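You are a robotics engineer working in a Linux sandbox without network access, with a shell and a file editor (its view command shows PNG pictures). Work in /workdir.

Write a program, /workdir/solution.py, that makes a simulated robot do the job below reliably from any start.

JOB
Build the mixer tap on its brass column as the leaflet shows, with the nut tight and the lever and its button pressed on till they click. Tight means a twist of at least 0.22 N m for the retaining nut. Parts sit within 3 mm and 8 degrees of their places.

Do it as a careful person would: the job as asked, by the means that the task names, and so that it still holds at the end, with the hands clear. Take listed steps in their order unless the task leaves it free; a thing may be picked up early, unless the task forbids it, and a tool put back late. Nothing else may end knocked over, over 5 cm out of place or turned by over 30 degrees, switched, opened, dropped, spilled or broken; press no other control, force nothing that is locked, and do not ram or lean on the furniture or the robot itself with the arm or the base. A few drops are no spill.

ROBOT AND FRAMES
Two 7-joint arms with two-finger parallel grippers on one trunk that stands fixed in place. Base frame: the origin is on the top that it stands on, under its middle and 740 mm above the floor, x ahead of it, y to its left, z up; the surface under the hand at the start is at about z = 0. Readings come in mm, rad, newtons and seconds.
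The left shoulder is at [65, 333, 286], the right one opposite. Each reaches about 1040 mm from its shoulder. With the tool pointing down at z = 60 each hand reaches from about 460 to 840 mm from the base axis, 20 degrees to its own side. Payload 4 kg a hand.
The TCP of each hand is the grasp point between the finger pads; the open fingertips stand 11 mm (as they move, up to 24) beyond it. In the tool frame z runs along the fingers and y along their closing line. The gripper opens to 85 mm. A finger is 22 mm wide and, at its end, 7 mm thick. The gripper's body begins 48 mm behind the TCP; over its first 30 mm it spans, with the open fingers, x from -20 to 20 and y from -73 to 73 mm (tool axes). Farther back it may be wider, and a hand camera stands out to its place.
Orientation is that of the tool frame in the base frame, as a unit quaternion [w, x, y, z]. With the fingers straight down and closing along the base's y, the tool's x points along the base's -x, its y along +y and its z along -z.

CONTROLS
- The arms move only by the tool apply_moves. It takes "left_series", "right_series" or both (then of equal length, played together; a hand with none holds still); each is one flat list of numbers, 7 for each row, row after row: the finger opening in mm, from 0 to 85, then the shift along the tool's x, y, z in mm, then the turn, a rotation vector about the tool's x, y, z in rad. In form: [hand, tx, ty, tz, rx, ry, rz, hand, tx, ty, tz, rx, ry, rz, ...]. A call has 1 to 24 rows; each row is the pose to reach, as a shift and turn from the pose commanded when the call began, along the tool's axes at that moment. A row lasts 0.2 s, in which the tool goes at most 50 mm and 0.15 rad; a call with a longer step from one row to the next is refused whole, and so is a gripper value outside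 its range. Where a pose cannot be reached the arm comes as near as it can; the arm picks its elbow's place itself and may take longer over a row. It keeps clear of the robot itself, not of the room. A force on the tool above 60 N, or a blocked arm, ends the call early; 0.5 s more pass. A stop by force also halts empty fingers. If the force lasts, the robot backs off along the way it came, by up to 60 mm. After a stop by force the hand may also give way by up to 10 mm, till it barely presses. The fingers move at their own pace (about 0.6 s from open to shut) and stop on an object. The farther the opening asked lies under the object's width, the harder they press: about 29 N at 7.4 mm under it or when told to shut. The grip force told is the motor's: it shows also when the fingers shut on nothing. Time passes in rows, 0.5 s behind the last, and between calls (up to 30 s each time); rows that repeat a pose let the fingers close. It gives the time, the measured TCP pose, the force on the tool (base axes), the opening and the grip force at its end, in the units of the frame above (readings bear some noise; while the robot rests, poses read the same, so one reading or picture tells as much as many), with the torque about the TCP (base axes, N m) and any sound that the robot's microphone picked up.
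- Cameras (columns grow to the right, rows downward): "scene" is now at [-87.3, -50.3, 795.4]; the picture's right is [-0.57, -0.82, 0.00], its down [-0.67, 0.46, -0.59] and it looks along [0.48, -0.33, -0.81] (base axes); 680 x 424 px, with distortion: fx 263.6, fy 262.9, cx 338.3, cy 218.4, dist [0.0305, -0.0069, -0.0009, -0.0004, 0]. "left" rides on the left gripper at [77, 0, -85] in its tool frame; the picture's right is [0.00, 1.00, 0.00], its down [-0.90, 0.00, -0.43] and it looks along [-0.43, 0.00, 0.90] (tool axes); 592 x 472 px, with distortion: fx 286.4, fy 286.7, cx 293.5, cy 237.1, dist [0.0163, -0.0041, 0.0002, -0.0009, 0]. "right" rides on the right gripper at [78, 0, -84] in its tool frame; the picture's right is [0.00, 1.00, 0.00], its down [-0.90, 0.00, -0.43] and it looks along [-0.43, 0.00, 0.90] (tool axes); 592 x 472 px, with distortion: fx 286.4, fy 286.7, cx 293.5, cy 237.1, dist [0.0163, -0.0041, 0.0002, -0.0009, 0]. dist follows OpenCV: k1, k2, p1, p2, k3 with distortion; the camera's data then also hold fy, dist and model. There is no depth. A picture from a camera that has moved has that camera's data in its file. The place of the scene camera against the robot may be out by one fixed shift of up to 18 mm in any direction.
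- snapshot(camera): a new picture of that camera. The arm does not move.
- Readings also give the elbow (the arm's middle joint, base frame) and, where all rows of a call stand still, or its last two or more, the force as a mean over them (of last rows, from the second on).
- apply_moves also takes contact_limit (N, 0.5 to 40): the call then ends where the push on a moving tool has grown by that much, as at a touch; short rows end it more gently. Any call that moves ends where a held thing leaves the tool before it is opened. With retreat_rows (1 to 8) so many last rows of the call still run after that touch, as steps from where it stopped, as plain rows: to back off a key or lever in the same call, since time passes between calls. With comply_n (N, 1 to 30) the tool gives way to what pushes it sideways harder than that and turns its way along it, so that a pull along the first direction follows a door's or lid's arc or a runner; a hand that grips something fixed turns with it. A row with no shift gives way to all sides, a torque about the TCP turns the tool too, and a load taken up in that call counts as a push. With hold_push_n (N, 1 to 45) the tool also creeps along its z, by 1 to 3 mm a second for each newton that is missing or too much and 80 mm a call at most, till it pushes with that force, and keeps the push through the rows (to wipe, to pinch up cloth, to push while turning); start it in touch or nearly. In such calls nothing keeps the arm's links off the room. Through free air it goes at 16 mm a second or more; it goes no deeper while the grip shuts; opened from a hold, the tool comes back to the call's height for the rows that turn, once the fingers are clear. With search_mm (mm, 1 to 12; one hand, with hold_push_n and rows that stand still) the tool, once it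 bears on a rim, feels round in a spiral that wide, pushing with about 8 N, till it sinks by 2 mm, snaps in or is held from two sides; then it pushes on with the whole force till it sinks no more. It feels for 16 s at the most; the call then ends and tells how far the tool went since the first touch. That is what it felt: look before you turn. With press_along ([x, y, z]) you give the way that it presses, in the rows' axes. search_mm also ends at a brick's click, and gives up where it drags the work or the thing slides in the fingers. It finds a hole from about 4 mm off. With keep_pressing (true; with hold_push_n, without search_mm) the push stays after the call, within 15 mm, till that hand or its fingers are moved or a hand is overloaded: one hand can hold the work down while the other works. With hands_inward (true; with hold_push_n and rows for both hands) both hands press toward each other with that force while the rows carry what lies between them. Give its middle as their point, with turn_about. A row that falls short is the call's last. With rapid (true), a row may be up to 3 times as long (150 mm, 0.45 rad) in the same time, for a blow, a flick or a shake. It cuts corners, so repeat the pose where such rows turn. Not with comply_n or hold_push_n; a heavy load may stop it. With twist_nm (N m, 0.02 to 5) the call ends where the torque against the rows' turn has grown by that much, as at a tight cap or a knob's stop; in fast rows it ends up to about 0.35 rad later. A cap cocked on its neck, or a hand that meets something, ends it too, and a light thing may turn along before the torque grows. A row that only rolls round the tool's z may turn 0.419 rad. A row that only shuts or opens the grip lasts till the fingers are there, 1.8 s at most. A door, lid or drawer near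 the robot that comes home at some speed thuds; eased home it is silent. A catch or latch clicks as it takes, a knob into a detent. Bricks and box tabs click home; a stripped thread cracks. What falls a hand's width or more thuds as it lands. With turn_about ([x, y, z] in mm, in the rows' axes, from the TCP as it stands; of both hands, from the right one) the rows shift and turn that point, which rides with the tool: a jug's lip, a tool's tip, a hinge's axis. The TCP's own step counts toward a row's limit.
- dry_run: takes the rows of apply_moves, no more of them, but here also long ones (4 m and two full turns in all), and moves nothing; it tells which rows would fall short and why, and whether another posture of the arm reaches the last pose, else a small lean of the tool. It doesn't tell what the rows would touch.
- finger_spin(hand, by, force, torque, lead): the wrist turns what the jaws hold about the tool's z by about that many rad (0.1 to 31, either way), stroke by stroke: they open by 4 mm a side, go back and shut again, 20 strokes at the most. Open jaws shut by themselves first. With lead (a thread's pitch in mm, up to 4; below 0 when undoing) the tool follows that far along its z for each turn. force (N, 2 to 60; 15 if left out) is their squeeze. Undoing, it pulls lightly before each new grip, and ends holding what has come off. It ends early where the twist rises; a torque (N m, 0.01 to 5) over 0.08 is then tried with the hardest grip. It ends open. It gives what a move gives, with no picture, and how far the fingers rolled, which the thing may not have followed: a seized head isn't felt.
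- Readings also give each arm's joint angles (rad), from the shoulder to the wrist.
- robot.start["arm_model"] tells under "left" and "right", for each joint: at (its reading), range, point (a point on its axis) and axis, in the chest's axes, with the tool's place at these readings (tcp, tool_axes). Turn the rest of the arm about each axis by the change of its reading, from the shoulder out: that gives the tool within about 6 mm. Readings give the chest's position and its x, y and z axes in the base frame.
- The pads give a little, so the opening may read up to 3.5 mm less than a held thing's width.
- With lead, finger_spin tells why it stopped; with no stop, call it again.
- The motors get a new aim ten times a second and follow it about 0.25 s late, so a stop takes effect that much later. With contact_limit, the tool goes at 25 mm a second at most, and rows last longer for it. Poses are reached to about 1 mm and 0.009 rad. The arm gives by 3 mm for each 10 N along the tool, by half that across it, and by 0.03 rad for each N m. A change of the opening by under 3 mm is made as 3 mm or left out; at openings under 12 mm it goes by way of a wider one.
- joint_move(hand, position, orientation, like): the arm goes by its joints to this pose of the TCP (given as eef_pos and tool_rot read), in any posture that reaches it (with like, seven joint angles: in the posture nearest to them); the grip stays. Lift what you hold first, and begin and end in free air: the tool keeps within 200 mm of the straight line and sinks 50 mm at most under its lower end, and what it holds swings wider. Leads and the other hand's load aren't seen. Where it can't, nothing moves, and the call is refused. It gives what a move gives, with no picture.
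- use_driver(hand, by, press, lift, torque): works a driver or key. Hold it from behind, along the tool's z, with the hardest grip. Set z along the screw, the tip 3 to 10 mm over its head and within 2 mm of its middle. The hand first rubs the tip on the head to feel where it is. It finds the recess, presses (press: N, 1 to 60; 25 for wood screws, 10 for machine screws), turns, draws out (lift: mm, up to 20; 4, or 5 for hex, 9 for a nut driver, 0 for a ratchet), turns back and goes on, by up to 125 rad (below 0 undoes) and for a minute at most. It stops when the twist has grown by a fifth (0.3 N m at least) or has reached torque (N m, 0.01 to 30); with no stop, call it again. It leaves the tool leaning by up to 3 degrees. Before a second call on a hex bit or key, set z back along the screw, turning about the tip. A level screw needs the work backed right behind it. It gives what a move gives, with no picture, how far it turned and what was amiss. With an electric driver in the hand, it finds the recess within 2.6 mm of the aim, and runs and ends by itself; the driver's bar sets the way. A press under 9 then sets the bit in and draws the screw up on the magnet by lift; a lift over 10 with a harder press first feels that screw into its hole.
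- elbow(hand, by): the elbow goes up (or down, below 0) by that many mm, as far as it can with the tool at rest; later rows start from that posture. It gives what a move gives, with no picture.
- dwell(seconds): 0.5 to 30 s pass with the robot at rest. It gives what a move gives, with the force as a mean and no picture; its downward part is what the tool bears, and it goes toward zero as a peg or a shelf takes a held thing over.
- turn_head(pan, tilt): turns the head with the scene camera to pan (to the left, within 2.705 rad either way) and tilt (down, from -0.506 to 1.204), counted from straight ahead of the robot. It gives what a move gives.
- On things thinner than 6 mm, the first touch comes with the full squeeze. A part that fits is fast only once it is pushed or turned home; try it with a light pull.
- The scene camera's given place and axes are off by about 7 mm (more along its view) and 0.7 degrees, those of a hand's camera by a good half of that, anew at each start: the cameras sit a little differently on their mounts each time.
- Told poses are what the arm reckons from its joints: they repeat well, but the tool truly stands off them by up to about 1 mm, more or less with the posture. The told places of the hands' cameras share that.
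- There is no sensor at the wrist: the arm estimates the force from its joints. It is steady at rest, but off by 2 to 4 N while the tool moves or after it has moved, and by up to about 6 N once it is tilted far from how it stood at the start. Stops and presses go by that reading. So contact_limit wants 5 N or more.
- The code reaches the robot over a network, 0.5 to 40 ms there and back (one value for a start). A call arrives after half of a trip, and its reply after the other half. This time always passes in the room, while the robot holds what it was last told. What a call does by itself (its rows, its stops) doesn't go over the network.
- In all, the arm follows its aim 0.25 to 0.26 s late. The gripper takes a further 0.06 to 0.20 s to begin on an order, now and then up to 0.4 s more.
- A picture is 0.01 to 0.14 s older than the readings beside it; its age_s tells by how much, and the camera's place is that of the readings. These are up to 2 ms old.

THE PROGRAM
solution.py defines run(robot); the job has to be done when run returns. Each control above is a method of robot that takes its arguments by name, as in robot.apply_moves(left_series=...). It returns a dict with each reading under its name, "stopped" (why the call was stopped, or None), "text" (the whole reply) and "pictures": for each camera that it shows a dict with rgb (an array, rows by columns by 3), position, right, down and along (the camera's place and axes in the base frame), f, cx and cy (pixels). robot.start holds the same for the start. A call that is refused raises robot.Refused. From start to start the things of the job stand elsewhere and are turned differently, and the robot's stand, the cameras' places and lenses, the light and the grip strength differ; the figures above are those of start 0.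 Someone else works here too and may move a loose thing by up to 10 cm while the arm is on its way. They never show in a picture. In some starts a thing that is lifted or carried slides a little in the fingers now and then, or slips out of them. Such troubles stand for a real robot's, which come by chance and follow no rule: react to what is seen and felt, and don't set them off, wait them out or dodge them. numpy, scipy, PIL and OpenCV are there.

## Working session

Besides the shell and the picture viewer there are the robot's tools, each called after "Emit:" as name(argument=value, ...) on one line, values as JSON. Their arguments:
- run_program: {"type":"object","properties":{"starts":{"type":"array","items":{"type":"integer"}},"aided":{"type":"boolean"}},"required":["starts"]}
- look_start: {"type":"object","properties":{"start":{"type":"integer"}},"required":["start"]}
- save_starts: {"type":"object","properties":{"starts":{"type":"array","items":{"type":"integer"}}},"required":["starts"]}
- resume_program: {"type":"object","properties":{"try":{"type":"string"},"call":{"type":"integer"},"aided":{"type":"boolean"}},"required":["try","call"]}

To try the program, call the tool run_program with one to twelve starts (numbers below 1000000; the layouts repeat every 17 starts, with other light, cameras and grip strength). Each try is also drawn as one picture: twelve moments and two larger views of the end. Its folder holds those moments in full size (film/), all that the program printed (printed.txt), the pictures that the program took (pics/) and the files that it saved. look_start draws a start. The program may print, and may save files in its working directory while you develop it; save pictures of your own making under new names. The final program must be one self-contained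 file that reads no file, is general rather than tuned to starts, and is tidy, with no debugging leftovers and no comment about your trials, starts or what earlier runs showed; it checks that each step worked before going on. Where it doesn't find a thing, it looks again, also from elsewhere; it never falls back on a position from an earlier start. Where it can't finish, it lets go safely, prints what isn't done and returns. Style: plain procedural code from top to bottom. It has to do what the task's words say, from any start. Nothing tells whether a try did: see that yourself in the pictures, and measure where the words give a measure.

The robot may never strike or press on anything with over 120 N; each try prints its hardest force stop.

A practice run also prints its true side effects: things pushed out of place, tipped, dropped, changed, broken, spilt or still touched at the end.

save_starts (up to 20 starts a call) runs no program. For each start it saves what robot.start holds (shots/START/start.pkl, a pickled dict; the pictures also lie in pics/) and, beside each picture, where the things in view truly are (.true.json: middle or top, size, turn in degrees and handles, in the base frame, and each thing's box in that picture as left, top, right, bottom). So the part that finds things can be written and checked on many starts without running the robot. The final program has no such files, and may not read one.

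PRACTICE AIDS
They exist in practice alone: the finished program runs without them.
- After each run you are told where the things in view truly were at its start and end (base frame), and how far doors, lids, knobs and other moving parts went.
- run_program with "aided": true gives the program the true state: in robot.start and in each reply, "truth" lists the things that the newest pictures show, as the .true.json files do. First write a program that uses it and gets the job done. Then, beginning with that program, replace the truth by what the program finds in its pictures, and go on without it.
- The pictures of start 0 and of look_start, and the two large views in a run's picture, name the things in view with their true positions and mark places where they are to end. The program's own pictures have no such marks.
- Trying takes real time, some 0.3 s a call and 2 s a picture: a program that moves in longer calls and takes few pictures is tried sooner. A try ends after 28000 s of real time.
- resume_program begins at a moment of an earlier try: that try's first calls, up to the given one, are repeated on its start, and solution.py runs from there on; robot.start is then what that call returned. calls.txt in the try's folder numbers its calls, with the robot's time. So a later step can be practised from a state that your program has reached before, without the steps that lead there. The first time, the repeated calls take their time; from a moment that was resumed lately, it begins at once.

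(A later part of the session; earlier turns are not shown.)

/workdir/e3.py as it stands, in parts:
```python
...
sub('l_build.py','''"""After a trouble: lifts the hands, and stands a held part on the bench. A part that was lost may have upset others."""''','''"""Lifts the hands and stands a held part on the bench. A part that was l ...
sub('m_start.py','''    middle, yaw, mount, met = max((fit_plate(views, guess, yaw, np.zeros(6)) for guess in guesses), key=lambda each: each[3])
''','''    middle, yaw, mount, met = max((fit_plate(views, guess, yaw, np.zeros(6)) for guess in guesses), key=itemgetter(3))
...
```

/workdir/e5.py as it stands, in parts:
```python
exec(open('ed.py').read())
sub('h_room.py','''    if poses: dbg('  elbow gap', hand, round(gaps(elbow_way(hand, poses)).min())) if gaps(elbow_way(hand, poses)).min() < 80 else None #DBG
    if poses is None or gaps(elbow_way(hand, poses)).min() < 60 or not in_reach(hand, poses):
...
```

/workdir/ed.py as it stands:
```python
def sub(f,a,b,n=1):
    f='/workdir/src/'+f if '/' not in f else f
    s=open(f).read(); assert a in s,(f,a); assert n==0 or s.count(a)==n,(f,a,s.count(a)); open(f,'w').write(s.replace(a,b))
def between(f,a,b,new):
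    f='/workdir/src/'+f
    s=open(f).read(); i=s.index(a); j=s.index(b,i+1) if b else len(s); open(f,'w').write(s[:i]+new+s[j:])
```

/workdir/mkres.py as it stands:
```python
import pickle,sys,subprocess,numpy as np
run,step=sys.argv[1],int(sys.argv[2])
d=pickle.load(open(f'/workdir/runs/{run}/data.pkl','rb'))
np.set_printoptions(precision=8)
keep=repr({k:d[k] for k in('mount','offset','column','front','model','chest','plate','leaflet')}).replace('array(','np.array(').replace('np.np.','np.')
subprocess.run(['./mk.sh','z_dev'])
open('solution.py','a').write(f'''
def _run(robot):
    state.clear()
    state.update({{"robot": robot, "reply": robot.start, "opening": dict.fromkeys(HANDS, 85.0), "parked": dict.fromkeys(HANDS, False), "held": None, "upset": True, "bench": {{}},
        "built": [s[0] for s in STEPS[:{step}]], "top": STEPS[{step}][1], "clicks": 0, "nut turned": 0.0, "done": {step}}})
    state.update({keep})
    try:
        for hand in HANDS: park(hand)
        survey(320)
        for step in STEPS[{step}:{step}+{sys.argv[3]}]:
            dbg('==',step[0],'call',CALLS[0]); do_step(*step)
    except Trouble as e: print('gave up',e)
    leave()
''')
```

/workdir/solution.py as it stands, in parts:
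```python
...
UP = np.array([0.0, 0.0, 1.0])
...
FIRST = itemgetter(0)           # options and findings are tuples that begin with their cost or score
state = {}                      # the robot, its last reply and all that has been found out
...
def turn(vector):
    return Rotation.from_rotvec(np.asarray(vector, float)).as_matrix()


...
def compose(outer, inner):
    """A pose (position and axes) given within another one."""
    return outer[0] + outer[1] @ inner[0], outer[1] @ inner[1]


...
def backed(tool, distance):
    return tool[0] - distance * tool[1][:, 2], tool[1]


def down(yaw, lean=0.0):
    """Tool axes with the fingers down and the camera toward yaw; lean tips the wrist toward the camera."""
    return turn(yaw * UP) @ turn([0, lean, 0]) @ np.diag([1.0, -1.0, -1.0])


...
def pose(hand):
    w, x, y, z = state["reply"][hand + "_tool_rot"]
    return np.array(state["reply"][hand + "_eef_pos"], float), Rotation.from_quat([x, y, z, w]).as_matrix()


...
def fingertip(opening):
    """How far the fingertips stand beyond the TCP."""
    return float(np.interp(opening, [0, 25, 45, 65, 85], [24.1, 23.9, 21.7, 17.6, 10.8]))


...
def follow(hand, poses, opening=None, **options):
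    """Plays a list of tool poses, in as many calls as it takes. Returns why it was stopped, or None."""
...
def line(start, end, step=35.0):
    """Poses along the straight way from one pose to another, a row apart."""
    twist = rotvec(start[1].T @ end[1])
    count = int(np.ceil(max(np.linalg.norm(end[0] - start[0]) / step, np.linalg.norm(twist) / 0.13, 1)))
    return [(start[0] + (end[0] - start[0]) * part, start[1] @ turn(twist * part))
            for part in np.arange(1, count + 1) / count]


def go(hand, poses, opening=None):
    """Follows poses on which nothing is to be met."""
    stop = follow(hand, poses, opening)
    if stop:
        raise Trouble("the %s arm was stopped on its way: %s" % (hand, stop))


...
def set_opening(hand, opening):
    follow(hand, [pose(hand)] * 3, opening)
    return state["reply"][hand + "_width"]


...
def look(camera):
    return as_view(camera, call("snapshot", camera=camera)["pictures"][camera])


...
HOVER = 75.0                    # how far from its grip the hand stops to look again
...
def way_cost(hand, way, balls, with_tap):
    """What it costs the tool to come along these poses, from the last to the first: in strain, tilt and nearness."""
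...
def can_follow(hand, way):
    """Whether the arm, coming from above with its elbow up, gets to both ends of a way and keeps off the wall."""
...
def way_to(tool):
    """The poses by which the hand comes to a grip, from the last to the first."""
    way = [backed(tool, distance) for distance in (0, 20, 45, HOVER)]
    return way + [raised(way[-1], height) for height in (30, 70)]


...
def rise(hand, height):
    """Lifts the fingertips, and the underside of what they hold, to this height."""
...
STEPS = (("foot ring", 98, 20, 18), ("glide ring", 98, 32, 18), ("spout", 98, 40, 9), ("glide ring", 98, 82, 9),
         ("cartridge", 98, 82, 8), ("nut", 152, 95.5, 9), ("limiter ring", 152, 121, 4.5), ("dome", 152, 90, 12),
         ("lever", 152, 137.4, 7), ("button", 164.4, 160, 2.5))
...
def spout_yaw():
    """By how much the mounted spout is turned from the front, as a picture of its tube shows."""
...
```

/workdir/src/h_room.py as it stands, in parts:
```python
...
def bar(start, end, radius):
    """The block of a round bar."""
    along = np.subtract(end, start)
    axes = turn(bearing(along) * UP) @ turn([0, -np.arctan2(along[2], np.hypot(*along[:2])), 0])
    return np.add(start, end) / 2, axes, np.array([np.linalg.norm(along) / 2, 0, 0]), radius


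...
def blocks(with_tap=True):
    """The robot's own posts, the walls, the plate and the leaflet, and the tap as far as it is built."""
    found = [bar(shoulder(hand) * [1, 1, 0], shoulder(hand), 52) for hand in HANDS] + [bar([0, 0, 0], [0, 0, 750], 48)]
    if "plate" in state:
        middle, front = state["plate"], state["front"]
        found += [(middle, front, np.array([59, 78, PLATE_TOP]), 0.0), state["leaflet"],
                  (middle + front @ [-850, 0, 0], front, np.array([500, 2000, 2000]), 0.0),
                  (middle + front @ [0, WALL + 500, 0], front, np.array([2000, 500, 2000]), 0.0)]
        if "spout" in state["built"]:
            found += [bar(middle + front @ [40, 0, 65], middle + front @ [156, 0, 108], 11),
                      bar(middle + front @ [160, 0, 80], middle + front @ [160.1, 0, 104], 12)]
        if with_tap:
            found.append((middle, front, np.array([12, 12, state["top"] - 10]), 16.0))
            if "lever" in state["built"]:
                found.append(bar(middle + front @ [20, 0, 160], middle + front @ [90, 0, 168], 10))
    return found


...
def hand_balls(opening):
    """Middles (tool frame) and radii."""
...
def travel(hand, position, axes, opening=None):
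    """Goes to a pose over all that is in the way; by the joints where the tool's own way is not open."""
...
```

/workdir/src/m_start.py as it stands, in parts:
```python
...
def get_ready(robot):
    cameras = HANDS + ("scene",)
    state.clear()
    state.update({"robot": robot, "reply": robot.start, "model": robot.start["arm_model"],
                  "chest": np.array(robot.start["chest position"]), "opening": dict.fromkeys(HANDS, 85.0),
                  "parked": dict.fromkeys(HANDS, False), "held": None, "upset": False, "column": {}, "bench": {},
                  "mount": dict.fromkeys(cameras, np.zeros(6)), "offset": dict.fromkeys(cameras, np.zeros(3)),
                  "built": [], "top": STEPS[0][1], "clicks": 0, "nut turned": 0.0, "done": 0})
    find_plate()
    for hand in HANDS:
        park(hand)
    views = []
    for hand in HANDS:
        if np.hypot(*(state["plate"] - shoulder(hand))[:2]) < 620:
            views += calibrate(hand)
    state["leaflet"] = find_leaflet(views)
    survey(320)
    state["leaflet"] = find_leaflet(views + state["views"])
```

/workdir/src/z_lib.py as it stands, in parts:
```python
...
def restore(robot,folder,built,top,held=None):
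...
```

Emit:
run_program(starts=[6000,6001,6002,6003,6004,6005,6006,6007,6008,6009,6010,6011])

```text
start 6000: the program ran to its end; ended at 889 s after 476 calls; force stops 0; side effects: none; picture: runs/051_start6000/film.png
truly, at the start (base frame, mm): foot ring middle [192.0, 22.0, 6.0], turned -68.0 degrees; glide ring middle [283.0, 143.0, 4.0], turned 138.0 degrees; swivel spout middle [271.0, 356.0, 28.0], turned 36.0 degrees; glide ring middle [209.0, -134.0, 4.0], turned -163.0 degrees; mixer cartridge middle [183.0, -416.0, 35.0], turned -22.0 degrees; limiter ring middle [109.0, 224.0, 5.0], turned 101.0 degrees; cover dome middle [181.0, -255.0, 22.0], turned 172.0 degrees; retaining nut middle [359.0, -276.0, 15.0], turned 85.0 degrees; tap lever middle [409.0, -389.0, 17.0], turned -128.0 degrees; cover button middle [291.0, -171.0, 8.0], turned -61.0 degrees; leaflet middle [623.0, -39.0, 133.0], turned -90.0 degrees
truly, at the end (base frame, mm): foot ring middle [385.0, -35.0, 26.0], turned -92.0 degrees; glide ring middle [385.0, -35.0, 87.0], turned 90.0 degrees; swivel spout middle [311.0, -36.0, 78.0], turned -89.0 degrees; glide ring middle [386.0, -35.0, 36.0], turned -161.0 degrees; limiter ring middle [385.0, -35.0, 126.0], turned -144.0 degrees; cover dome middle [385.0, -35.0, 112.0], turned 163.0 degrees; tap lever middle [348.0, -35.0, 153.0], turned -90.0 degrees; cover button middle [386.0, -35.0, 167.0], turned -60.0 degrees; spout rest middle [395.0, 237.0, 23.0], turned 0.0 degrees; filter cartridge middle [285.0, 535.0, 48.0], turned 25.0 degrees; filter cartridge middle [355.0, 605.0, 48.0], turned 50.0 degrees; leaflet middle [623.0, -39.0, 133.0], turned -90.0 degrees
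Trying again, since that ring is not the foot ring.
Trying again, since that ring is not the foot ring.
Trying again, since the right arm was stopped on its way: stopped in row 6 (right hand): the held thing left the tool; the commanded pose is now the measured one.
The tap is built.

start 6001: the program ran to its end; ended at 1579 s after 637 calls; force stops 0; side effects: none; picture: runs/051_start6001/film.png
truly, at the start (base frame, mm): foot ring middle [283.0, -115.0, 6.0], turned 139.0 degrees; glide ring middle [156.0, -399.0, 4.0], turned -130.0 degrees; swivel spout middle [353.0, -198.0, 25.0], turned 74.0 degrees; glide ring middle [253.0, -441.0, 4.0], turned -71.0 degrees; mixer cartridge middle [532.0, -773.0, 35.0], turned 7.0 degrees; limiter ring middle [493.0, -99.0, 5.0], turned 160.0 degrees; cover dome middle [291.0, -747.0, 22.0], turned -31.0 degrees; retaining nut middle [324.0, -610.0, 15.0], turned 25.0 degrees; tap lever middle [282.0, -306.0, 17.0], turned -179.0 degrees; cover button middle [385.0, -538.0, 8.0], turned 96.0 degrees; spout rest middle [382.0, -153.0, 23.0], turned 4.0 degrees; leaflet middle [619.0, -385.0, 133.0], turned -90.0 degrees
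truly, at the end (base frame, mm): foot ring middle [385.0, -385.0, 26.0], turned -2.0 degrees; glide ring middle [386.0, -385.0, 87.0], turned -62.0 degrees; swivel spout middle [311.0, -385.0, 78.0], turned -90.0 degrees; glide ring middle [386.0, -385.0, 36.0], turned -6.0 degrees; mixer cartridge middle [384.0, -385.0, 117.0], turned -90.0 degrees; limiter ring middle [385.0, -385.0, 126.0], turned 115.0 degrees; cover dome middle [385.0, -384.0, 112.0], turned 14.0 degrees; retaining nut middle [385.0, -385.0, 106.0], turned 99.0 degrees; tap lever middle [247.0, -393.0, 17.0], turned -175.0 degrees; cover button middle [385.0, -538.0, 8.0], turned 96.0 degrees; filter cartridge middle [355.0, 255.0, 48.0], turned 50.0 degrees; filter cartridge middle [255.0, 275.0, 48.0], turned 0.0 degrees; filter cartridge middle [285.0, 185.0, 48.0], turned 25.0 degrees; leaflet middle [619.0, -385.0, 133.0], turned -90.0 degrees; filter base middle [395.0, 515.0, 85.0], turned -90.0 degrees; spout rest middle [382.0, -153.0, 23.0], turned 4.0 degrees
Trying again, since that ring is not the foot ring.
Trying again, since that ring is not the foot ring.
Trying again, since the fingers did not close on the lever as they should.
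Trying again, since a finger met something beside the spout.
Trying again, since no hand can take the lever where it has fallen.
Trying again, since no hand can take the lever where it has fallen.
Trying again, since no hand can take the lever where it has fallen.
Trying again, since no hand can take the lever where it has fallen.
Trying again, since no hand can take the lever where it has fallen.
Trying again, since no hand can take the lever where it has fallen.
Trying again, since no hand can take the lever where it has fallen.
Trying again, since no hand can take the lever where it has fallen.
Trying again, since no hand can take the lever where it has fallen.
Trying again, since no hand can take the lever where it has fallen.
Trying again, since no hand can take the lever where it has fallen.
Giving up, since no hand can take the lever where it has fallen.
Not done: lever, button.

start 6002: the program ran to its end; ended at 1238 s after 647 calls; force stops 0; side effects: none; picture: runs/051_start6002/film.png
truly, at the start (base frame, mm): foot ring middle [173.0, 206.0, 6.0], turned -77.0 degrees; glide ring middle [183.0, 355.0, 4.0], turned 84.0 degrees; swivel spout middle [163.0, 144.0, 28.0], turned 63.0 degrees; glide ring middle [374.0, -121.0, 4.0], turned -27.0 degrees; mixer cartridge middle [255.0, -192.0, 35.0], turned 142.0 degrees; limiter ring middle [-25.0, 363.0, 5.0], turned -24.0 degrees; cover dome middle [137.0, 20.0, 22.0], turned -13.0 degrees; retaining nut middle [258.0, 2.0, 15.0], turned 153.0 degrees; tap lever middle [215.0, -97.0, 17.0], turned -110.0 degrees; cover button middle [393.0, 4.0, 8.0], turned 38.0 degrees; leaflet middle [562.0, 103.0, 133.0], turned -92.0 degrees; spout rest middle [345.0, 388.0, 23.0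], turned 0.0 degrees
truly, at the end (base frame, mm): foot ring middle [335.0, 115.0, 26.0], turned -113.0 degrees; glide ring middle [334.0, 115.0, 87.0], turned 39.0 degrees; swivel spout middle [261.0, 114.0, 78.0], turned -89.0 degrees; glide ring middle [335.0, 115.0, 36.0], turned 43.0 degrees; cover dome middle [334.0, 115.0, 112.0], turned -11.0 degrees; tap lever middle [298.0, 115.0, 153.0], turned -90.0 degrees; cover button middle [334.0, 115.0, 166.0], turned 128.0 degrees; spout rest middle [345.0, 388.0, 23.0], turned 0.0 degrees; leaflet middle [562.0, 103.0, 133.0], turned -92.0 degrees
Trying again, since that ring is not the foot ring.
Trying again, since the foot ring is no longer where it was.
Trying again, since that ring is not the foot ring.
Looking from elsewhere, since joint_move was refused: it found no way there; nothing moved.
Trying again, since the fingers did not close on the limiter ring as they should.
The tap is built.

start 6003: the program ran to its end; ended at 736 s after 393 calls; force stops 0; side effects: none; picture: runs/051_start6003/film.png
truly, at the start (base frame, mm): foot ring middle [175.0, -144.0, 6.0], turned 112.0 degrees; glide ring middle [150.0, 23.0, 4.0], turned -18.0 degrees; swivel spout middle [308.0, 195.0, 28.0], turned 128.0 degrees; mixer cartridge middle [263.0, -313.0, 35.0], turned -83.0 degrees; limiter ring middle [472.0, 109.0, 5.0], turned 159.0 degrees; cover dome middle [429.0, -305.0, 22.0], turned -177.0 degrees; retaining nut middle [342.0, -320.0, 15.0], turned 29.0 degrees; tap lever middle [450.0, -425.0, 17.0], turned -47.0 degrees; cover button middle [248.0, -480.0, 8.0], turned -28.0 degrees; leaflet middle [624.0, -113.0, 133.0], turned -90.0 degrees; spout rest middle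 [315.0, 172.0, 23.0], turned 3.0 degrees
truly, at the end (base frame, mm): foot ring middle [385.0, -135.0, 26.0], turned 91.0 degrees; glide ring middle [386.0, -135.0, 36.0], turned -40.0 degrees; swivel spout middle [311.0, -135.0, 78.0], turned -90.0 degrees; glide ring middle [385.0, -135.0, 87.0], turned -25.0 degrees; limiter ring middle [386.0, -136.0, 126.0], turned 136.0 degrees; cover dome middle [385.0, -135.0, 112.0], turned -156.0 degrees; tap lever middle [349.0, -135.0, 153.0], turned -91.0 degrees; cover button middle [386.0, -135.0, 166.0], turned 39.0 degrees; filter cartridge middle [285.0, 435.0, 48.0], turned 25.0 degrees; filter cartridge middle [355.0, 505.0, 48.0], turned 50.0 degrees; spout rest middle [315.0, 172.0, 23.0], turned 3.0 degrees; filter cartridge middle [255.0, 525.0, 48.0], turned 0.0 degrees; leaflet middle [624.0, -113.0, 133.0], turned -90.0 degrees; filter housing middle [395.0, 697.0, 93.0], turned -90.0 degrees; stained cartridge middle [395.0, 697.0, 82.0], turned -10.0 degrees
Trying again, since that ring is not the foot ring.
Trying again, since that ring is not the foot ring.
Trying again, since a finger met something beside the spout.
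The tap is built.

start 6004: the program ran to its end; ended at 730 s after 387 calls; force stops 0; side effects: none; picture: runs/051_start6004/film.png
truly, at the start (base frame, mm): foot ring middle [265.0, -87.0, 6.0], turned 16.0 degrees; glide ring middle [157.0, -336.0, 4.0], turned -108.0 degrees; swivel spout middle [426.0, -245.0, 32.0], turned -160.0 degrees; glide ring middle [226.0, -769.0, 4.0], turned -4.0 degrees; mixer cartridge middle [321.0, -630.0, 35.0], turned -37.0 degrees; limiter ring middle [262.0, -179.0, 5.0], turned 146.0 degrees; cover dome middle [213.0, -473.0, 22.0], turned -154.0 degrees; retaining nut middle [110.0, -738.0, 15.0], turned -173.0 degrees; tap lever middle [427.0, -729.0, 17.0], turned 42.0 degrees; cover button middle [174.0, -548.0, 8.0], turned -16.0 degrees; filter cartridge middle [285.0, 85.0, 48.0], turned 25.0 degrees; filter cartridge middle [355.0, 155.0, 48.0], turned 50.0 degrees; spout rest middle [410.0, -219.0, 23.0], turned -15.0 degrees; filter cartridge middle [255.0, 175.0, 48.0], turned 0.0 degrees
truly, at the end (base frame, mm): foot ring middle [386.0, -485.0, 26.0], turned -95.0 degrees; glide ring middle [385.0, -485.0, 87.0], turned -130.0 degrees; swivel spout middle [311.0, -485.0, 78.0], turned -90.0 degrees; glide ring middle [386.0, -485.0, 36.0], turned 65.0 degrees; limiter ring middle [385.0, -484.0, 126.0], turned 55.0 degrees; cover dome middle [385.0, -485.0, 112.0], turned -139.0 degrees; tap lever middle [348.0, -484.0, 153.0], turned -90.0 degrees; cover button middle [385.0, -485.0, 166.0], turned 28.0 degrees; filter housing middle [395.0, 347.0, 93.0], turned -90.0 degrees; stained cartridge middle [395.0, 347.0, 82.0], turned -10.0 degrees; filter base middle [395.0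, 415.0, 85.0], turned -90.0 degrees; filter cartridge middle [355.0, 155.0, 48.0], turned 50.0 degrees; spout rest middle [411.0, -218.0, 23.0], turned -15.0 degrees; filter cartridge middle [255.0, 175.0, 48.0], turned 0.0 degrees; leaflet middle [624.0, -486.0, 133.0], turned -91.0 degrees; filter cartridge middle [285.0, 85.0, 48.0], turned 25.0 degrees
Trying again, since that ring is not the foot ring.
Trying again, since that ring is not the foot ring.
The tap is built.

start 6005: the program ran to its end; ended at 1027 s after 531 calls; force stops 0; side effects: none; picture: runs/051_start6005/film.png
truly, at the start (base frame, mm): foot ring middle [225.0, -218.0, 6.0], turned 0.0 degrees; glide ring middle [203.0, 57.0, 4.0], turned 95.0 degrees; swivel spout middle [331.0, 266.0, 36.0], turned -109.0 degrees; glide ring middle [506.0, -309.0, 4.0], turned -163.0 degrees; mixer cartridge middle [205.0, -80.0, 35.0], turned 62.0 degrees; limiter ring middle [163.0, 129.0, 5.0], turned -20.0 degrees; cover dome middle [312.0, -168.0, 22.0], turned 91.0 degrees; retaining nut middle [269.0, -332.0, 15.0], turned 142.0 degrees; tap lever middle [447.0, -195.0, 17.0], turned 2.0 degrees; cover button middle [373.0, -264.0, 8.0], turned -27.0 degrees; leaflet middle [611.0, -11.0, 133.0], turned -87.0 degrees; spout rest middle [400.0, 225.0, 23.0], turned -4.0 degrees
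truly, at the end (base frame, mm): foot ring middle [385.0, -35.0, 26.0], turned -3.0 degrees; glide ring middle [385.0, -35.0, 36.0], turned 96.0 degrees; swivel spout middle [311.0, -35.0, 78.0], turned -90.0 degrees; glide ring middle [385.0, -35.0, 87.0], turned -163.0 degrees; limiter ring middle [385.0, -35.0, 126.0], turned -42.0 degrees; cover dome middle [385.0, -35.0, 112.0], turned -163.0 degrees; tap lever middle [349.0, -35.0, 153.0], turned -90.0 degrees; cover button middle [386.0, -35.0, 166.0], turned -4.0 degrees; spout rest middle [400.0, 225.0, 23.0], turned -4.0 degrees; filter cartridge middle [285.0, 535.0, 48.0], turned 25.0 degrees; filter cartridge middle [355.0, 605.0, 48.0], turned 50.0 degrees; filter cartridge middle [255.0, 625.0, 48.0], turned 0.0 degrees
Trying again, since that ring is not the foot ring.
Trying again, since that ring is not the foot ring.
The tap is built.

start 6006: the program ran to its end; ended at 906 s after 492 calls; force stops 0; side effects: none; picture: runs/051_start6006/film.png
truly, at the start (base frame, mm): foot ring middle [218.0, -336.0, 6.0], turned 83.0 degrees; glide ring middle [371.0, -286.0, 4.0], turned -101.0 degrees; swivel spout middle [410.0, 0.0, 28.0], turned 65.0 degrees; glide ring middle [277.0, -631.0, 4.0], turned -133.0 degrees; mixer cartridge middle [370.0, -653.0, 35.0], turned 37.0 degrees; limiter ring middle [142.0, -203.0, 5.0], turned -24.0 degrees; cover dome middle [267.0, -444.0, 22.0], turned -18.0 degrees; retaining nut middle [327.0, -795.0, 15.0], turned -130.0 degrees; tap lever middle [262.0, -543.0, 17.0], turned -100.0 degrees; cover button middle [421.0, -548.0, 8.0], turned -85.0 degrees; spout rest middle [425.0, -119.0, 23.0], turned -6.0 degrees;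 filter cartridge middle [285.0, 135.0, 48.0], turned 25.0 degrees; filter cartridge middle [355.0, 205.0, 48.0], turned 50.0 degrees
truly, at the end (base frame, mm): foot ring middle [385.0, -435.0, 26.0], turned 16.0 degrees; glide ring middle [385.0, -435.0, 87.0], turned -62.0 degrees; swivel spout middle [311.0, -434.0, 78.0], turned -91.0 degrees; glide ring middle [385.0, -435.0, 36.0], turned -67.0 degrees; cover dome middle [385.0, -436.0, 112.0], turned 36.0 degrees; tap lever middle [348.0, -435.0, 153.0], turned -90.0 degrees; cover button middle [385.0, -435.0, 166.0], turned -40.0 degrees; filter housing middle [395.0, 397.0, 93.0], turned -90.0 degrees; stained cartridge middle [395.0, 397.0, 82.0], turned -10.0 degrees; filter housing middle [395.0, 492.0, 93.0], turned -90.0 degrees; stained cartridge middle [395.0, 492.0, 82.0], turned -10.0 degrees; filter cartridge middle [355.0, 205.0, 48.0], turned 50.0 degrees; leaflet middle [604.0, -389.0, 133.0], turned -92.0 degrees; filter cartridge middle [255.0, 225.0, 48.0], turned 0.0 degrees; filter base middle [395.0, 465.0, 85.0], turned -90.0 degrees; filter cartridge middle [285.0, 135.0, 48.0], turned 25.0 degrees
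Trying again, since that ring is not the foot ring.
Trying again, since that ring is not the foot ring.
Trying again, since the right arm was stopped on its way: stopped in row 6 (right hand): the held thing left the tool; the commanded pose is now the measured one.
The tap is built.

start 6007: the program ran to its end; ended at 825 s after 397 calls; force stops 0; side effects: none; picture: runs/051_start6007/film.png
truly, at the start (base frame, mm): foot ring middle [298.0, 232.0, 6.0], turned -6.0 degrees; glide ring middle [23.0, 167.0, 4.0], turned 68.0 degrees; swivel spout middle [218.0, 446.0, 29.0], turned 125.0 degrees; glide ring middle [439.0, -122.0, 4.0], turned 8.0 degrees; mixer cartridge middle [261.0, 150.0, 35.0], turned 81.0 degrees; cover dome middle [108.0, -34.0, 22.0], turned -107.0 degrees; retaining nut middle [341.0, -205.0, 15.0], turned 106.0 degrees; tap lever middle [168.0, -236.0, 17.0], turned -100.0 degrees; cover button middle [313.0, -60.0, 8.0], turned -159.0 degrees; spout rest middle [395.0, 338.0, 23.0], turned 0.0 degrees; leaflet middle [578.0, 173.0, 133.0], turned -87.0 degrees; filter cartridge middle [355.0, 705.0, 48.0], turned 50.0 degrees
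truly, at the end (base frame, mm): foot ring middle [385.0, 65.0, 26.0], turned -93.0 degrees; glide ring middle [385.0, 65.0, 36.0], turned 113.0 degrees; swivel spout middle [311.0, 65.0, 78.0], turned -90.0 degrees; glide ring middle [385.0, 65.0, 87.0], turned 7.0 degrees; cover dome middle [385.0, 65.0, 112.0], turned -84.0 degrees; tap lever middle [348.0, 65.0, 153.0], turned -90.0 degrees; cover button middle [385.0, 65.0, 166.0], turned -137.0 degrees; spout rest middle [395.0, 338.0, 23.0], turned 0.0 degrees; leaflet middle [578.0, 173.0, 133.0], turned -87.0 degrees; filter cartridge middle [285.0, 635.0, 48.0], turned 25.0 degrees
Trying again, since that ring is not the foot ring.
Trying again, since that ring is not the foot ring.
The tap is built.

start 6008: the program ran to its end; ended at 938 s after 481 calls; force stops 0; side effects: none; picture: runs/051_start6008/film.png
truly, at the start (base frame, mm): foot ring middle [228.0, 183.0, 6.0], turned -109.0 degrees; glide ring middle [206.0, 65.0, 4.0], turned 84.0 degrees; swivel spout middle [240.0, 280.0, 28.0], turned 86.0 degrees; glide ring middle [229.0, -123.0, 4.0], turned -126.0 degrees; mixer cartridge middle [129.0, 56.0, 35.0], turned -99.0 degrees; limiter ring middle [237.0, 404.0, 5.0], turned -110.0 degrees; cover dome middle [355.0, -82.0, 22.0], turned -103.0 degrees; retaining nut middle [301.0, -366.0, 15.0], turned 119.0 degrees; tap lever middle [437.0, -124.0, 17.0], turned -171.0 degrees; cover button middle [60.0, -176.0, 8.0], turned -67.0 degrees; leaflet middle [559.0, 177.0, 133.0], turned -86.0 degrees; spout rest middle [395.0, 337.0, 23.0], turned 0.0 degrees
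truly, at the end (base frame, mm): foot ring middle [385.0, 65.0, 26.0], turned -68.0 degrees; glide ring middle [385.0, 64.0, 36.0], turned 86.0 degrees; swivel spout middle [311.0, 64.0, 78.0], turned -89.0 degrees; cover dome middle [384.0, 65.0, 112.0], turned -79.0 degrees; tap lever middle [348.0, 65.0, 153.0], turned -90.0 degrees; cover button middle [385.0, 66.0, 166.0], turned 23.0 degrees; spout rest middle [395.0, 337.0, 23.0], turned 0.0 degrees; leaflet middle [559.0, 177.0, 133.0], turned -86.0 degrees; filter cartridge middle [285.0, 635.0, 48.0], turned 25.0 degrees
Trying again, since that ring is not the foot ring.
Trying again, since that ring is not the foot ring.
Trying again, since the fingers did not close on the dome as they should.
The tap is built.

start 6009: the program ran to its end; ended at 1009 s after 527 calls; force stops 0; side effects: none; picture: runs/051_start6009/film.png
truly, at the start (base frame, mm): foot ring middle [233.0, -24.0, 6.0], turned 83.0 degrees; glide ring middle [222.0, -267.0, 4.0], turned 75.0 degrees; swivel spout middle [471.0, -146.0, 36.0], turned 104.0 degrees; glide ring middle [278.0, -747.0, 4.0], turned -131.0 degrees; mixer cartridge middle [406.0, -698.0, 35.0], turned 65.0 degrees; limiter ring middle [226.0, -105.0, 5.0], turned 65.0 degrees; cover dome middle [379.0, -618.0, 22.0], turned -73.0 degrees; retaining nut middle [262.0, -591.0, 15.0], turned -61.0 degrees; tap lever middle [223.0, -428.0, 17.0], turned -2.0 degrees; cover button middle [162.0, -711.0, 8.0], turned 74.0 degrees; spout rest middle [421.0, -138.0, 23.0], turned 14.0 degrees; filter cartridge middle [285.0, 135.0, 48.0], turned 25.0 degrees; filter cartridge middle [355.0, 205.0, 48.0], turned 50.0 degrees
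truly, at the end (base frame, mm): foot ring middle [385.0, -435.0, 26.0], turned -8.0 degrees; glide ring middle [385.0, -435.0, 87.0], turned 31.0 degrees; swivel spout middle [311.0, -437.0, 78.0], turned -88.0 degrees; glide ring middle [386.0, -435.0, 36.0], turned -114.0 degrees; cover dome middle [385.0, -435.0, 112.0], turned -49.0 degrees; tap lever middle [348.0, -435.0, 153.0], turned -90.0 degrees; cover button middle [385.0, -435.0, 166.0], turned 142.0 degrees; filter housing middle [395.0, 397.0, 93.0], turned -90.0 degrees; filter cartridge middle [355.0, 205.0, 48.0], turned 50.0 degrees; filter cartridge middle [255.0, 225.0, 48.0], turned 0.0 degrees; filter base middle [395.0, 465.0, 85.0], turned -90.0 degrees; leaflet middle [627.0, -433.0, 133.0], turned -92.0 degrees; filter cartridge middle [285.0, 135.0, 48.0], turned 25.0 degrees; spout rest middle [421.0, -138.0, 23.0], turned 14.0 degrees
Trying again, since that ring is not the foot ring.
Trying again, since the spout does not point to the front.
Trying again, since the spout does not point to the front.
The tap is built.

start 6010: the program ran to its end; ended at 661 s after 347 calls; force stops 0; side effects: none; picture: runs/051_start6010/film.png
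truly, at the start (base frame, mm): foot ring middle [211.0, -261.0, 6.0], turned -144.0 degrees; glide ring middle [222.0, -537.0, 4.0], turned 21.0 degrees; swivel spout middle [447.0, -168.0, 28.0], turned -149.0 degrees; glide ring middle [375.0, -824.0, 4.0], turned -58.0 degrees; mixer cartridge middle [134.0, -834.0, 35.0], turned -145.0 degrees; limiter ring middle [466.0, -405.0, 5.0], turned 113.0 degrees; cover dome middle [378.0, -938.0, 22.0], turned 25.0 degrees; retaining nut middle [180.0, -740.0, 15.0], turned -9.0 degrees; tap lever middle [426.0, -744.0, 17.0], turned -94.0 degrees; cover button middle [479.0, -636.0, 8.0], turned -105.0 degrees; filter cartridge middle [355.0, 105.0, 48.0], turned 50.0 degrees; filter cartridge middle [285.0, 35.0, 48.0], turned 25.0 degrees; filter housing middle [395.0, 297.0, 93.0], turned -90.0 degrees; filter cartridge middle [255.0, 125.0, 48.0], turned 0.0 degrees; stained cartridge middle [395.0, 297.0, 82.0], turned -10.0 degrees
truly, at the end (base frame, mm): foot ring middle [385.0, -536.0, 26.0], turned 149.0 degrees; glide ring middle [385.0, -535.0, 36.0], turned 90.0 degrees; swivel spout middle [311.0, -535.0, 78.0], turned -90.0 degrees; glide ring middle [385.0, -535.0, 87.0], turned -36.0 degrees; limiter ring middle [385.0, -535.0, 126.0], turned 91.0 degrees; cover dome middle [384.0, -535.0, 112.0], turned 48.0 degrees; tap lever middle [348.0, -535.0, 153.0], turned -90.0 degrees; cover button middle [385.0, -535.0, 166.0], turned -90.0 degrees; filter housing middle [395.0, 297.0, 93.0], turned -90.0 degrees; stained cartridge middle [395.0, 297.0, 82.0], turned -10.0 degrees; filter base middle [395.0, 365.0, 85.0], turned -90.0 degrees; spout rest middle [385.0, -239.0, 23.0], turned 4.0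 degrees; filter cartridge middle [355.0, 105.0, 48.0], turned 50.0 degrees; filter cartridge middle [255.0, 125.0, 48.0], turned 0.0 degrees; leaflet middle [612.0, -521.0, 133.0], turned -87.0 degrees; filter cartridge middle [285.0, 35.0, 48.0], turned 25.0 degrees
Trying again, since that ring is not the foot ring.
Trying again, since that ring is not the foot ring.
Trying again, since the fingers did not close on the button as they should.
The tap is built.

start 6011: the program ran to its end; ended at 640 s after 318 calls; force stops 0; side effects: none; picture: runs/051_start6011/film.png
truly, at the start (base frame, mm): foot ring middle [210.0, -388.0, 6.0], turned -130.0 degrees; glide ring middle [157.0, -184.0, 4.0], turned -52.0 degrees; swivel spout middle [400.0, -158.0, 28.0], turned 88.0 degrees; glide ring middle [158.0, -485.0, 4.0], turned 27.0 degrees; mixer cartridge middle [472.0, -503.0, 35.0], turned 106.0 degrees; limiter ring middle [196.0, -100.0, 5.0], turned 160.0 degrees; cover dome middle [336.0, -617.0, 22.0], turned 172.0 degrees; retaining nut middle [193.0, -729.0, 15.0], turned 97.0 degrees; tap lever middle [162.0, -565.0, 17.0], turned -88.0 degrees; cover button middle [346.0, -548.0, 8.0], turned 175.0 degrees; spout rest middle [411.0, -152.0, 23.0], turned -8.0 degrees; leaflet middle [627.0, -368.0, 133.0], turned -88.0 degrees; filter cartridge middle [285.0, 185.0, 48.0], turned 25.0 degrees
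truly, at the end (base frame, mm): foot ring middle [385.0, -385.0, 26.0], turned -85.0 degrees; glide ring middle [384.0, -385.0, 87.0], turned -97.0 degrees; swivel spout middle [311.0, -385.0, 78.0], turned -90.0 degrees; glide ring middle [385.0, -385.0, 36.0], turned 73.0 degrees; mixer cartridge middle [383.0, -385.0, 117.0], turned -90.0 degrees; cover dome middle [384.0, -385.0, 112.0], turned -143.0 degrees; tap lever middle [348.0, -385.0, 153.0], turned -90.0 degrees; cover button middle [385.0, -385.0, 166.0], turned -162.0 degrees; filter cartridge middle [355.0, 255.0, 48.0], turned 50.0 degrees; filter cartridge middle [285.0, 185.0, 48.0], turned 25.0 degrees; leaflet middle [627.0, -368.0, 133.0], turned -88.0 degrees; spout rest middle [411.0, -163.0, 23.0], turned -8.0 degrees; filter base middle [395.0, 515.0, 85.0], turned -90.0 degrees
The tap is built.
```

```bash
cd /workdir && ls runs/051_start6001 runs/051_start6001/pics | head -30; ls runs/051_start6001/pics/*.png | wc -l; grep -c "" runs/051_start6001/calls.txt; cat runs/051_start6001/pics/$(ls runs/051_start6001/pics | grep json | sed -n 40p); cat mont.py
```

```text
runs/051_start6001:
calls.txt
film
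film.png
pics
printed.txt
solution.py

runs/051_start6001/pics:
000_left.json
000_left.png
000_right.json
000_right.png
000_scene.json
000_scene.png
014_right.json
014_right.png
019_right.json
019_right.png
023_right.json
023_right.png
028_right.json
028_right.png
034_right.json
034_right.png
038_right.json
038_right.png
044_right.json
044_right.png
049_right.json
134
637
{"position": [440.4, -257.6, 171.4], "right": [-0.142, -0.9389, -0.3136], "down": [-0.8191, -0.0664, 0.5698], "along": [-0.5558, 0.3378, -0.7596], "f": 286.4, "cx": 293.5, "cy": 237.1, "fy": 286.7, "dist": [0.0163, -0.0041, 0.0002, -0.0009, 0], "model": "radial", "age_s": 0.072}import sys, cv2, numpy as np
def mont(items,out,cols=3,size=None,gain=None):
    ims=[]
    for it in items:
        if isinstance(it,np.ndarray): im=it; lab=None
        else:
            parts=it.split(':'); im=cv2.imread(parts[0]); lab=parts[0].split('/')[-1]
            if len(parts)>1:
                x,y,w,h=map(int,parts[1].split(',')); im=im[y:y+h,x:x+w]
        if size: im=cv2.resize(im,(size,int(round(size*im.shape[0]/im.shape[1]))),interpolation=cv2.INTER_CUBIC)
        if gain: im=np.clip(im.astype(float)*gain,0,255).astype(np.uint8)
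        im=np.ascontiguousarray(im)
        if lab: cv2.putText(im,lab,(3,12),0,0.45,(0,255,255),1)
        ims.append(im)
    H=max(i.shape[0] for i in ims); W=max(i.shape[1] for i in ims)
    rows=(len(ims)+cols-1)//cols
    M=np.zeros((rows*H,cols*W,3),np.uint8)
    for k,i in enumerate(ims): M[k//cols*H:k//cols*H+i.shape[0],k%cols*W:k%cols*W+i.shape[1]]=i
    cv2.imwrite(out,M)
if __name__=='__main__':
    out,cols,size=sys.argv[1],int(sys.argv[2]),int(sys.argv[3])
    mont(sys.argv[4:],out,cols,size or None)
```

View /workdir/runs/051_start6001/film.png

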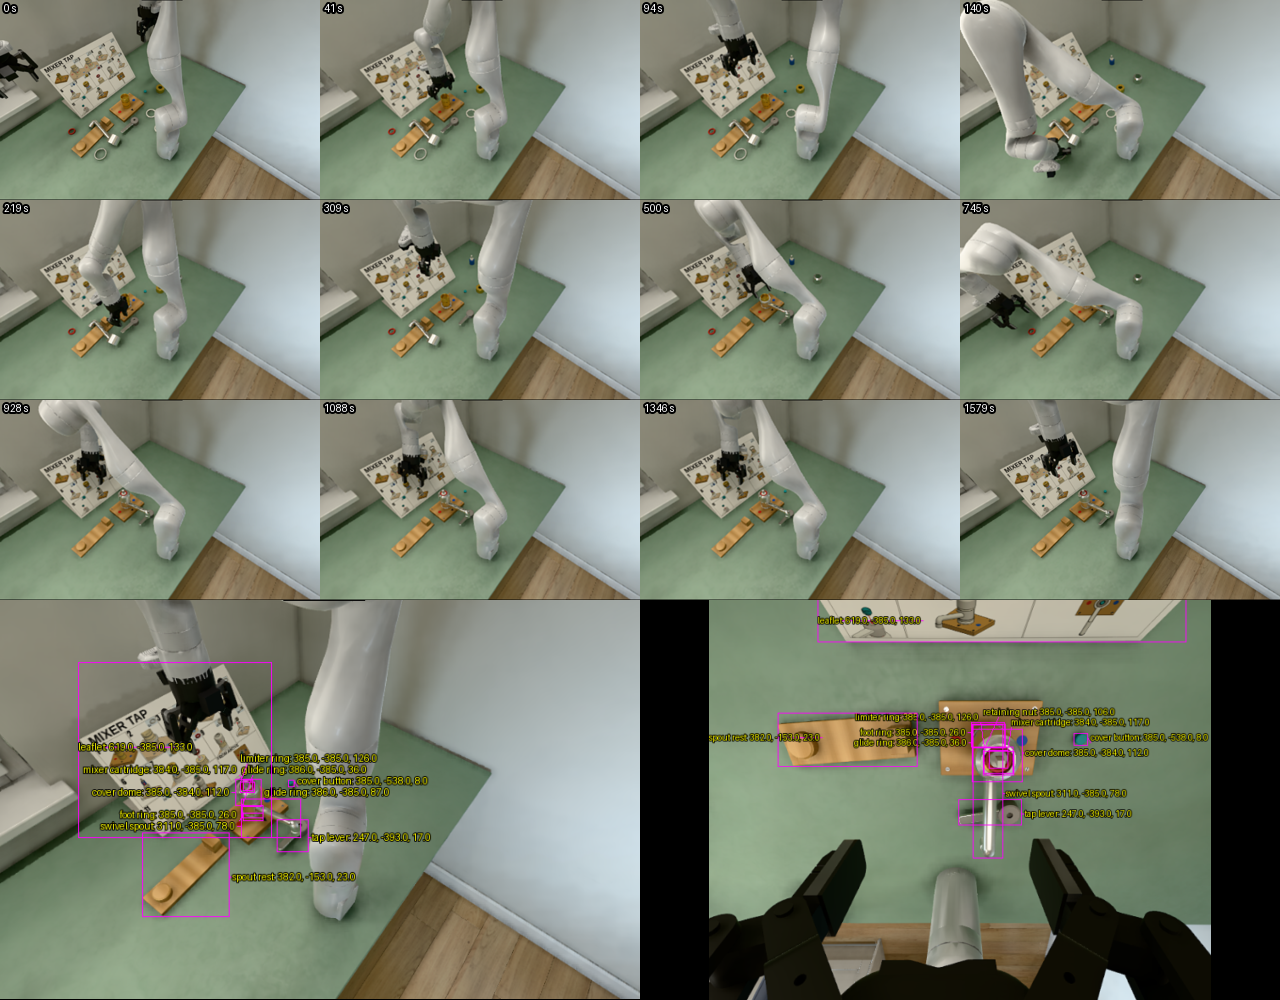

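```bash
cd /workdir && cp solution.py final_051.py && awk '{printf "%s:%s ", $1, substr($4,1,4)} END{print ""}' runs/051_start6009/calls.txt | fold -w 220 | tail -n 12; grep -n "finger_spin" runs/051_start6009/calls.txt; grep -h "spout yaw" runs/049*/log.txt | awk '{print $3,$4,$5}' | tr '\n' ';'
```

```text
dry_ 258:appl 259:snap 260:appl 261:appl 262:appl 263:appl 264:appl 265:appl 266:dry_ 267:appl 268:appl 269:appl 270:appl 271:appl 272:appl 273:appl 274:appl 275:dry_ 276:appl 277:appl 278:appl 279:appl 280:appl 281:fing
 282:fing 283:fing 284:appl 285:appl 286:dry_ 287:appl 288:appl 289:snap 290:dry_ 291:appl 292:snap 293:appl 294:appl 295:appl 296:appl 297:appl 298:appl 299:dry_ 300:appl 301:appl 302:appl 303:appl 304:appl 305:appl 306
:appl 307:appl 308:appl 309:dry_ 310:appl 311:snap 312:dry_ 313:appl 314:snap 315:appl 316:appl 317:appl 318:dry_ 319:appl 320:appl 321:appl 322:appl 323:appl 324:appl 325:appl 326:appl 327:dry_ 328:appl 329:appl 330:sna
p 331:dry_ 332:appl 333:snap 334:appl 335:appl 336:appl 337:dry_ 338:appl 339:appl 340:appl 341:appl 342:appl 343:appl 344:appl 345:appl 346:dry_ 347:appl 348:appl 349:appl 350:appl 351:appl 352:dry_ 353:appl 354:snap 35
5:dry_ 356:appl 357:snap 358:appl 359:appl 360:appl 361:dry_ 362:appl 363:appl 364:appl 365:appl 366:appl 367:appl 368:dry_ 369:appl 370:appl 371:appl 372:appl 373:appl 374:dry_ 375:appl 376:appl 377:snap 378:dry_ 379:ap
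pl 380:appl 381:appl 382:appl 383:appl 384:appl 385:appl 386:appl 387:dry_ 388:appl 389:appl 390:snap 391:dry_ 392:appl 393:appl 394:appl 395:appl 396:appl 397:appl 398:appl 399:appl 400:dry_ 401:appl 402:appl 403:snap 4
04:dry_ 405:appl 406:appl 407:appl 408:appl 409:appl 410:appl 411:appl 412:appl 413:dry_ 414:appl 415:appl 416:snap 417:dry_ 418:appl 419:appl 420:appl 421:appl 422:appl 423:appl 424:appl 425:appl 426:appl 427:dry_ 428:a
ppl 429:appl 430:snap 431:dry_ 432:appl 433:appl 434:appl 435:appl 436:appl 437:appl 438:appl 439:appl 440:dry_ 441:appl 442:appl 443:snap 444:dry_ 445:appl 446:appl 447:appl 448:appl 449:appl 450:appl 451:appl 452:appl 
453:dry_ 454:appl 455:appl 456:snap 457:dry_ 458:appl 459:appl 460:appl 461:appl 462:appl 463:appl 464:appl 465:appl 466:dry_ 467:appl 468:appl 469:snap 470:dry_ 471:appl 472:appl 473:appl 474:appl 475:appl 476:appl 477:
appl 478:appl 479:appl 480:dry_ 481:appl 482:appl 483:snap 484:dry_ 485:appl 486:appl 487:appl 488:appl 489:appl 490:appl 491:appl 492:appl 493:dry_ 494:appl 495:appl 496:snap 497:dry_ 498:appl 499:appl 500:appl 501:appl
 502:appl 503:appl 504:appl 505:appl 506:dry_ 507:appl 508:appl 509:snap 510:dry_ 511:appl 512:appl 513:appl 514:appl 515:appl 516:appl 517:appl 518:appl 519:dry_ 520:appl 521:appl 522:snap 523:dry_ 524:appl 525:dry_ 526
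:appl 527:appl 
281:281 512.7 s finger_spin
282:282 553.6 s finger_spin
283:283 564.9 s finger_spin
-0.4 0.5 [-90.0];-0.1 0.62 [-90.0];0.7 0.65 [-90.0];0.9 0.6 [-89.0];0.6 0.55 [-89.0];0.4 0.45 [-89.0];-0.4 0.75 [-90.0];0.7 0.62 [-90.0];0.1 0.62 [-90.0];0.4 0.5 [-89.0];1.3 0.55 [-89.0];-2.9 0.6 [-93.0];-0.2 0.5 [-90.0];-1.3 0.7 [-91.0];-0.5 0.78 [-90.0];-0.9 0.53 [-90.0];1.6 0.75 [-88.0];0.1 0.65 [-90.0];0.5 0.72 [-90.0];-0.3 0.53 [-90.0];-0.0 0.57 [-90.0];-0.7 1.0 [-91.0];-0.8 0.9 [-91.0];
```

```bash
cd /workdir && ls runs/051_start6009/pics/*.png | sed 's/.*\///' | tr '\n' ' '
```

```text
000_left.png 000_right.png 000_scene.png 014_right.png 019_right.png 024_right.png 028_right.png 034_right.png 038_right.png 043_right.png 047_right.png 050_right.png 053_right.png 057_right.png 060_right.png 064_right.png 067_right.png 071_right.png 078_right.png 082_right.png 086_right.png 091_right.png 095_right.png 099_right.png 121_right.png 124_right.png 146_right.png 149_right.png 154_right.png 175_right.png 178_right.png 181_right.png 184_right.png 188_right.png 191_right.png 194_right.png 197_right.png 201_right.png 207_right.png 211_right.png 215_right.png 226_right.png 230_right.png 238_right.png 248_right.png 251_right.png 255_right.png 272_right.png 275_right.png 294_right.png 297_right.png 331_right.png 334_right.png 354_right.png 357_right.png 374_right.png 378_right.png 400_right.png 403_right.png 424_right.png 437_right.png 451_right.png 464_right.png 479_right.png 493_right.png 506_right.png 520_right.png 534_right.png 548_right.png 561_right.png 574_right.png 
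```

```bash
cd /workdir && python - <<'E'
from ed import *
sub('h_room.py','''            found += [bar(middle + front @ [40, 0, 65], middle + front @ [156, 0, 108], 11),
                      bar(middle + front @ [160, 0, 80], middle + front @ [160.1, 0, 104], 12)]
''','''            swivel = turn(state["swivel"] * UP) @ front
            found += [bar(middle + swivel @ [40, 0, 65], middle + swivel @ [156, 0, 108], 11),
                      bar(middle + swivel @ [160, 0, 80], middle + swivel @ [160.1, 0, 104], 12)]
''')
sub('m_start.py','''"built": [], "top": STEPS[0][1], "clicks": 0, "nut turned": 0.0, "done": 0})''','''"built": [], "top": STEPS[0][1], "swivel": 0.0, "clicks": 0, "nut turned": 0.0, "done": 0})''')
sub('/workdir/mkres.py','"clicks": 0,','"clicks": 0, "swivel": 0.0, "poor eyes": [], "bad grips": [],')
E
cat > x1.py <<'E'
def _run(robot):
    restore(robot); state['built']=[s[0] for s in STEPS]; state['top']=175
    yaw=spout_yaw(); hand='right'; column=state['column'][hand]
    options=[]
    for side, lean, roll in product((0, np.pi), (-0.3, 0, 0.3), np.arange(-0.8, 0.81, 0.2)):
        grip = backed((np.array([130, 0, 95]), turn([roll, 0, 0]) @ down(side, lean)), fingertip(21) - 11)
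        at=lambda a,grip=grip: compose((column, turn(a * UP) @ state["front"]), grip)
        cost = way_cost(hand, way_to(at(0)), hand_balls(50), True)
        if np.isfinite(cost) and can_follow(hand,[at(0),at(0.3)]): options.append((cost,at,(side,lean,roll)))
    _,at,g=min(options,key=FIRST); dbg(g)
    travel(hand,*backed(at(yaw),HOVER),50); dbg(follow(hand,line(pose(hand),at(yaw),4),contact_limit=7)); dbg('shut',set_opening(hand,0))
    for a in (0,0.02,0.04,0.06,0.09,0.12,0.16,0.2,0.16,0.12,0.08,0.04,0):
        st=follow(hand,line(pose(hand),at(yaw+a),4)+[at(yaw+a)]*2,contact_limit=25); r=state['reply']
        look(hand)
        dbg(a,st and st[:40],np.round((pose(hand)[0]-at(yaw+a)[0])@state['front'],1),np.round(r[hand+'_contact_force']@state['front'],1),r[hand+'_width'],[(t['centre'],t['yaw']) for t in state['snap truth'] or [] if 'swivel' in t['name']])
    set_opening(hand,50); go(hand, line(pose(hand), backed(pose(hand), 50), 12)); rise(hand,142); spout_yaw()
E
python - <<'E'
s=open('/workdir/mkres.py').read()
s=s.replace("def _run(robot):\n    state.clear()","def restore(robot):\n    state.clear()").replace("    state.update({keep})\n    try:","    state.update({keep})\ndef _run(robot):\n    restore(robot)\n    try:")
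s+="if len(sys.argv)>4: open('solution.py','a').write(open(sys.argv[4]).read())\n"
open('/workdir/mkres.py','w').write(s)
E
python mkres.py 049_start3408 9 1 x1.py; tail -n 3 runs/049_start3408/calls.txt
```

```text
707 1264.2 s dry_run
708 1268.7 s apply_moves
709 1269.6 s apply_moves
```

Emit:
resume_program(try="049_start3408", call=709, aided=true)

```text
start 3408: the program ran to its end; ended at 1316 s after 44 calls; force stops 0; side effects: none; picture: runs/052_start3408/film.png
truly, at the start (base frame, mm): foot ring middle [233.0, -24.0, 6.0], turned 83.0 degrees; glide ring middle [222.0, -267.0, 4.0], turned 75.0 degrees; swivel spout middle [471.0, -147.0, 36.0], turned 104.0 degrees; glide ring middle [277.0, -747.0, 4.0], turned -131.0 degrees; mixer cartridge middle [406.0, -698.0, 35.0], turned 65.0 degrees; limiter ring middle [226.0, -105.0, 5.0], turned 65.0 degrees; cover dome middle [379.0, -618.0, 22.0], turned -73.0 degrees; retaining nut middle [261.0, -591.0, 15.0], turned -61.0 degrees; tap lever middle [223.0, -428.0, 17.0], turned -2.0 degrees; cover button middle [161.0, -711.0, 8.0], turned 74.0 degrees; spout rest middle [421.0, -139.0, 23.0], turned 14.0 degrees; filter cartridge middle [355.0, 205.0, 48.0], turned 50.0 degrees; filter cartridge middle [285.0, 135.0, 48.0], turned 25.0 degrees
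truly, at the end (base frame, mm): foot ring middle [385.0, -435.0, 26.0], turned 21.0 degrees; glide ring middle [385.0, -435.0, 87.0], turned 6.0 degrees; swivel spout middle [311.0, -437.0, 78.0], turned -89.0 degrees; glide ring middle [385.0, -435.0, 36.0], turned -104.0 degrees; cover dome middle [384.0, -435.0, 112.0], turned -49.0 degrees; tap lever middle [348.0, -435.0, 153.0], turned -90.0 degrees; cover button middle [385.0, -435.0, 166.0], turned 141.0 degrees; filter housing middle [395.0, 397.0, 93.0], turned -90.0 degrees; stained cartridge middle [395.0, 397.0, 82.0], turned -10.0 degrees; filter housing middle [395.0, 492.0, 93.0], turned -90.0 degrees; stained cartridge middle [395.0, 492.0, 82.0], turned -10.0 degrees; filter cartridge middle [355.0, 205.0, 48.0], turned 50.0 degrees; filter cartridge middle [255.0, 225.0, 48.0], turned 0.0 degrees; filter housing middle [395.0, 587.0, 93.0], turned -90.0 degrees; filter base middle [395.0, 465.0, 85.0], turned -90.0 degrees; stained cartridge middle [395.0, 587.0, 82.0], turned -10.0 degrees
```

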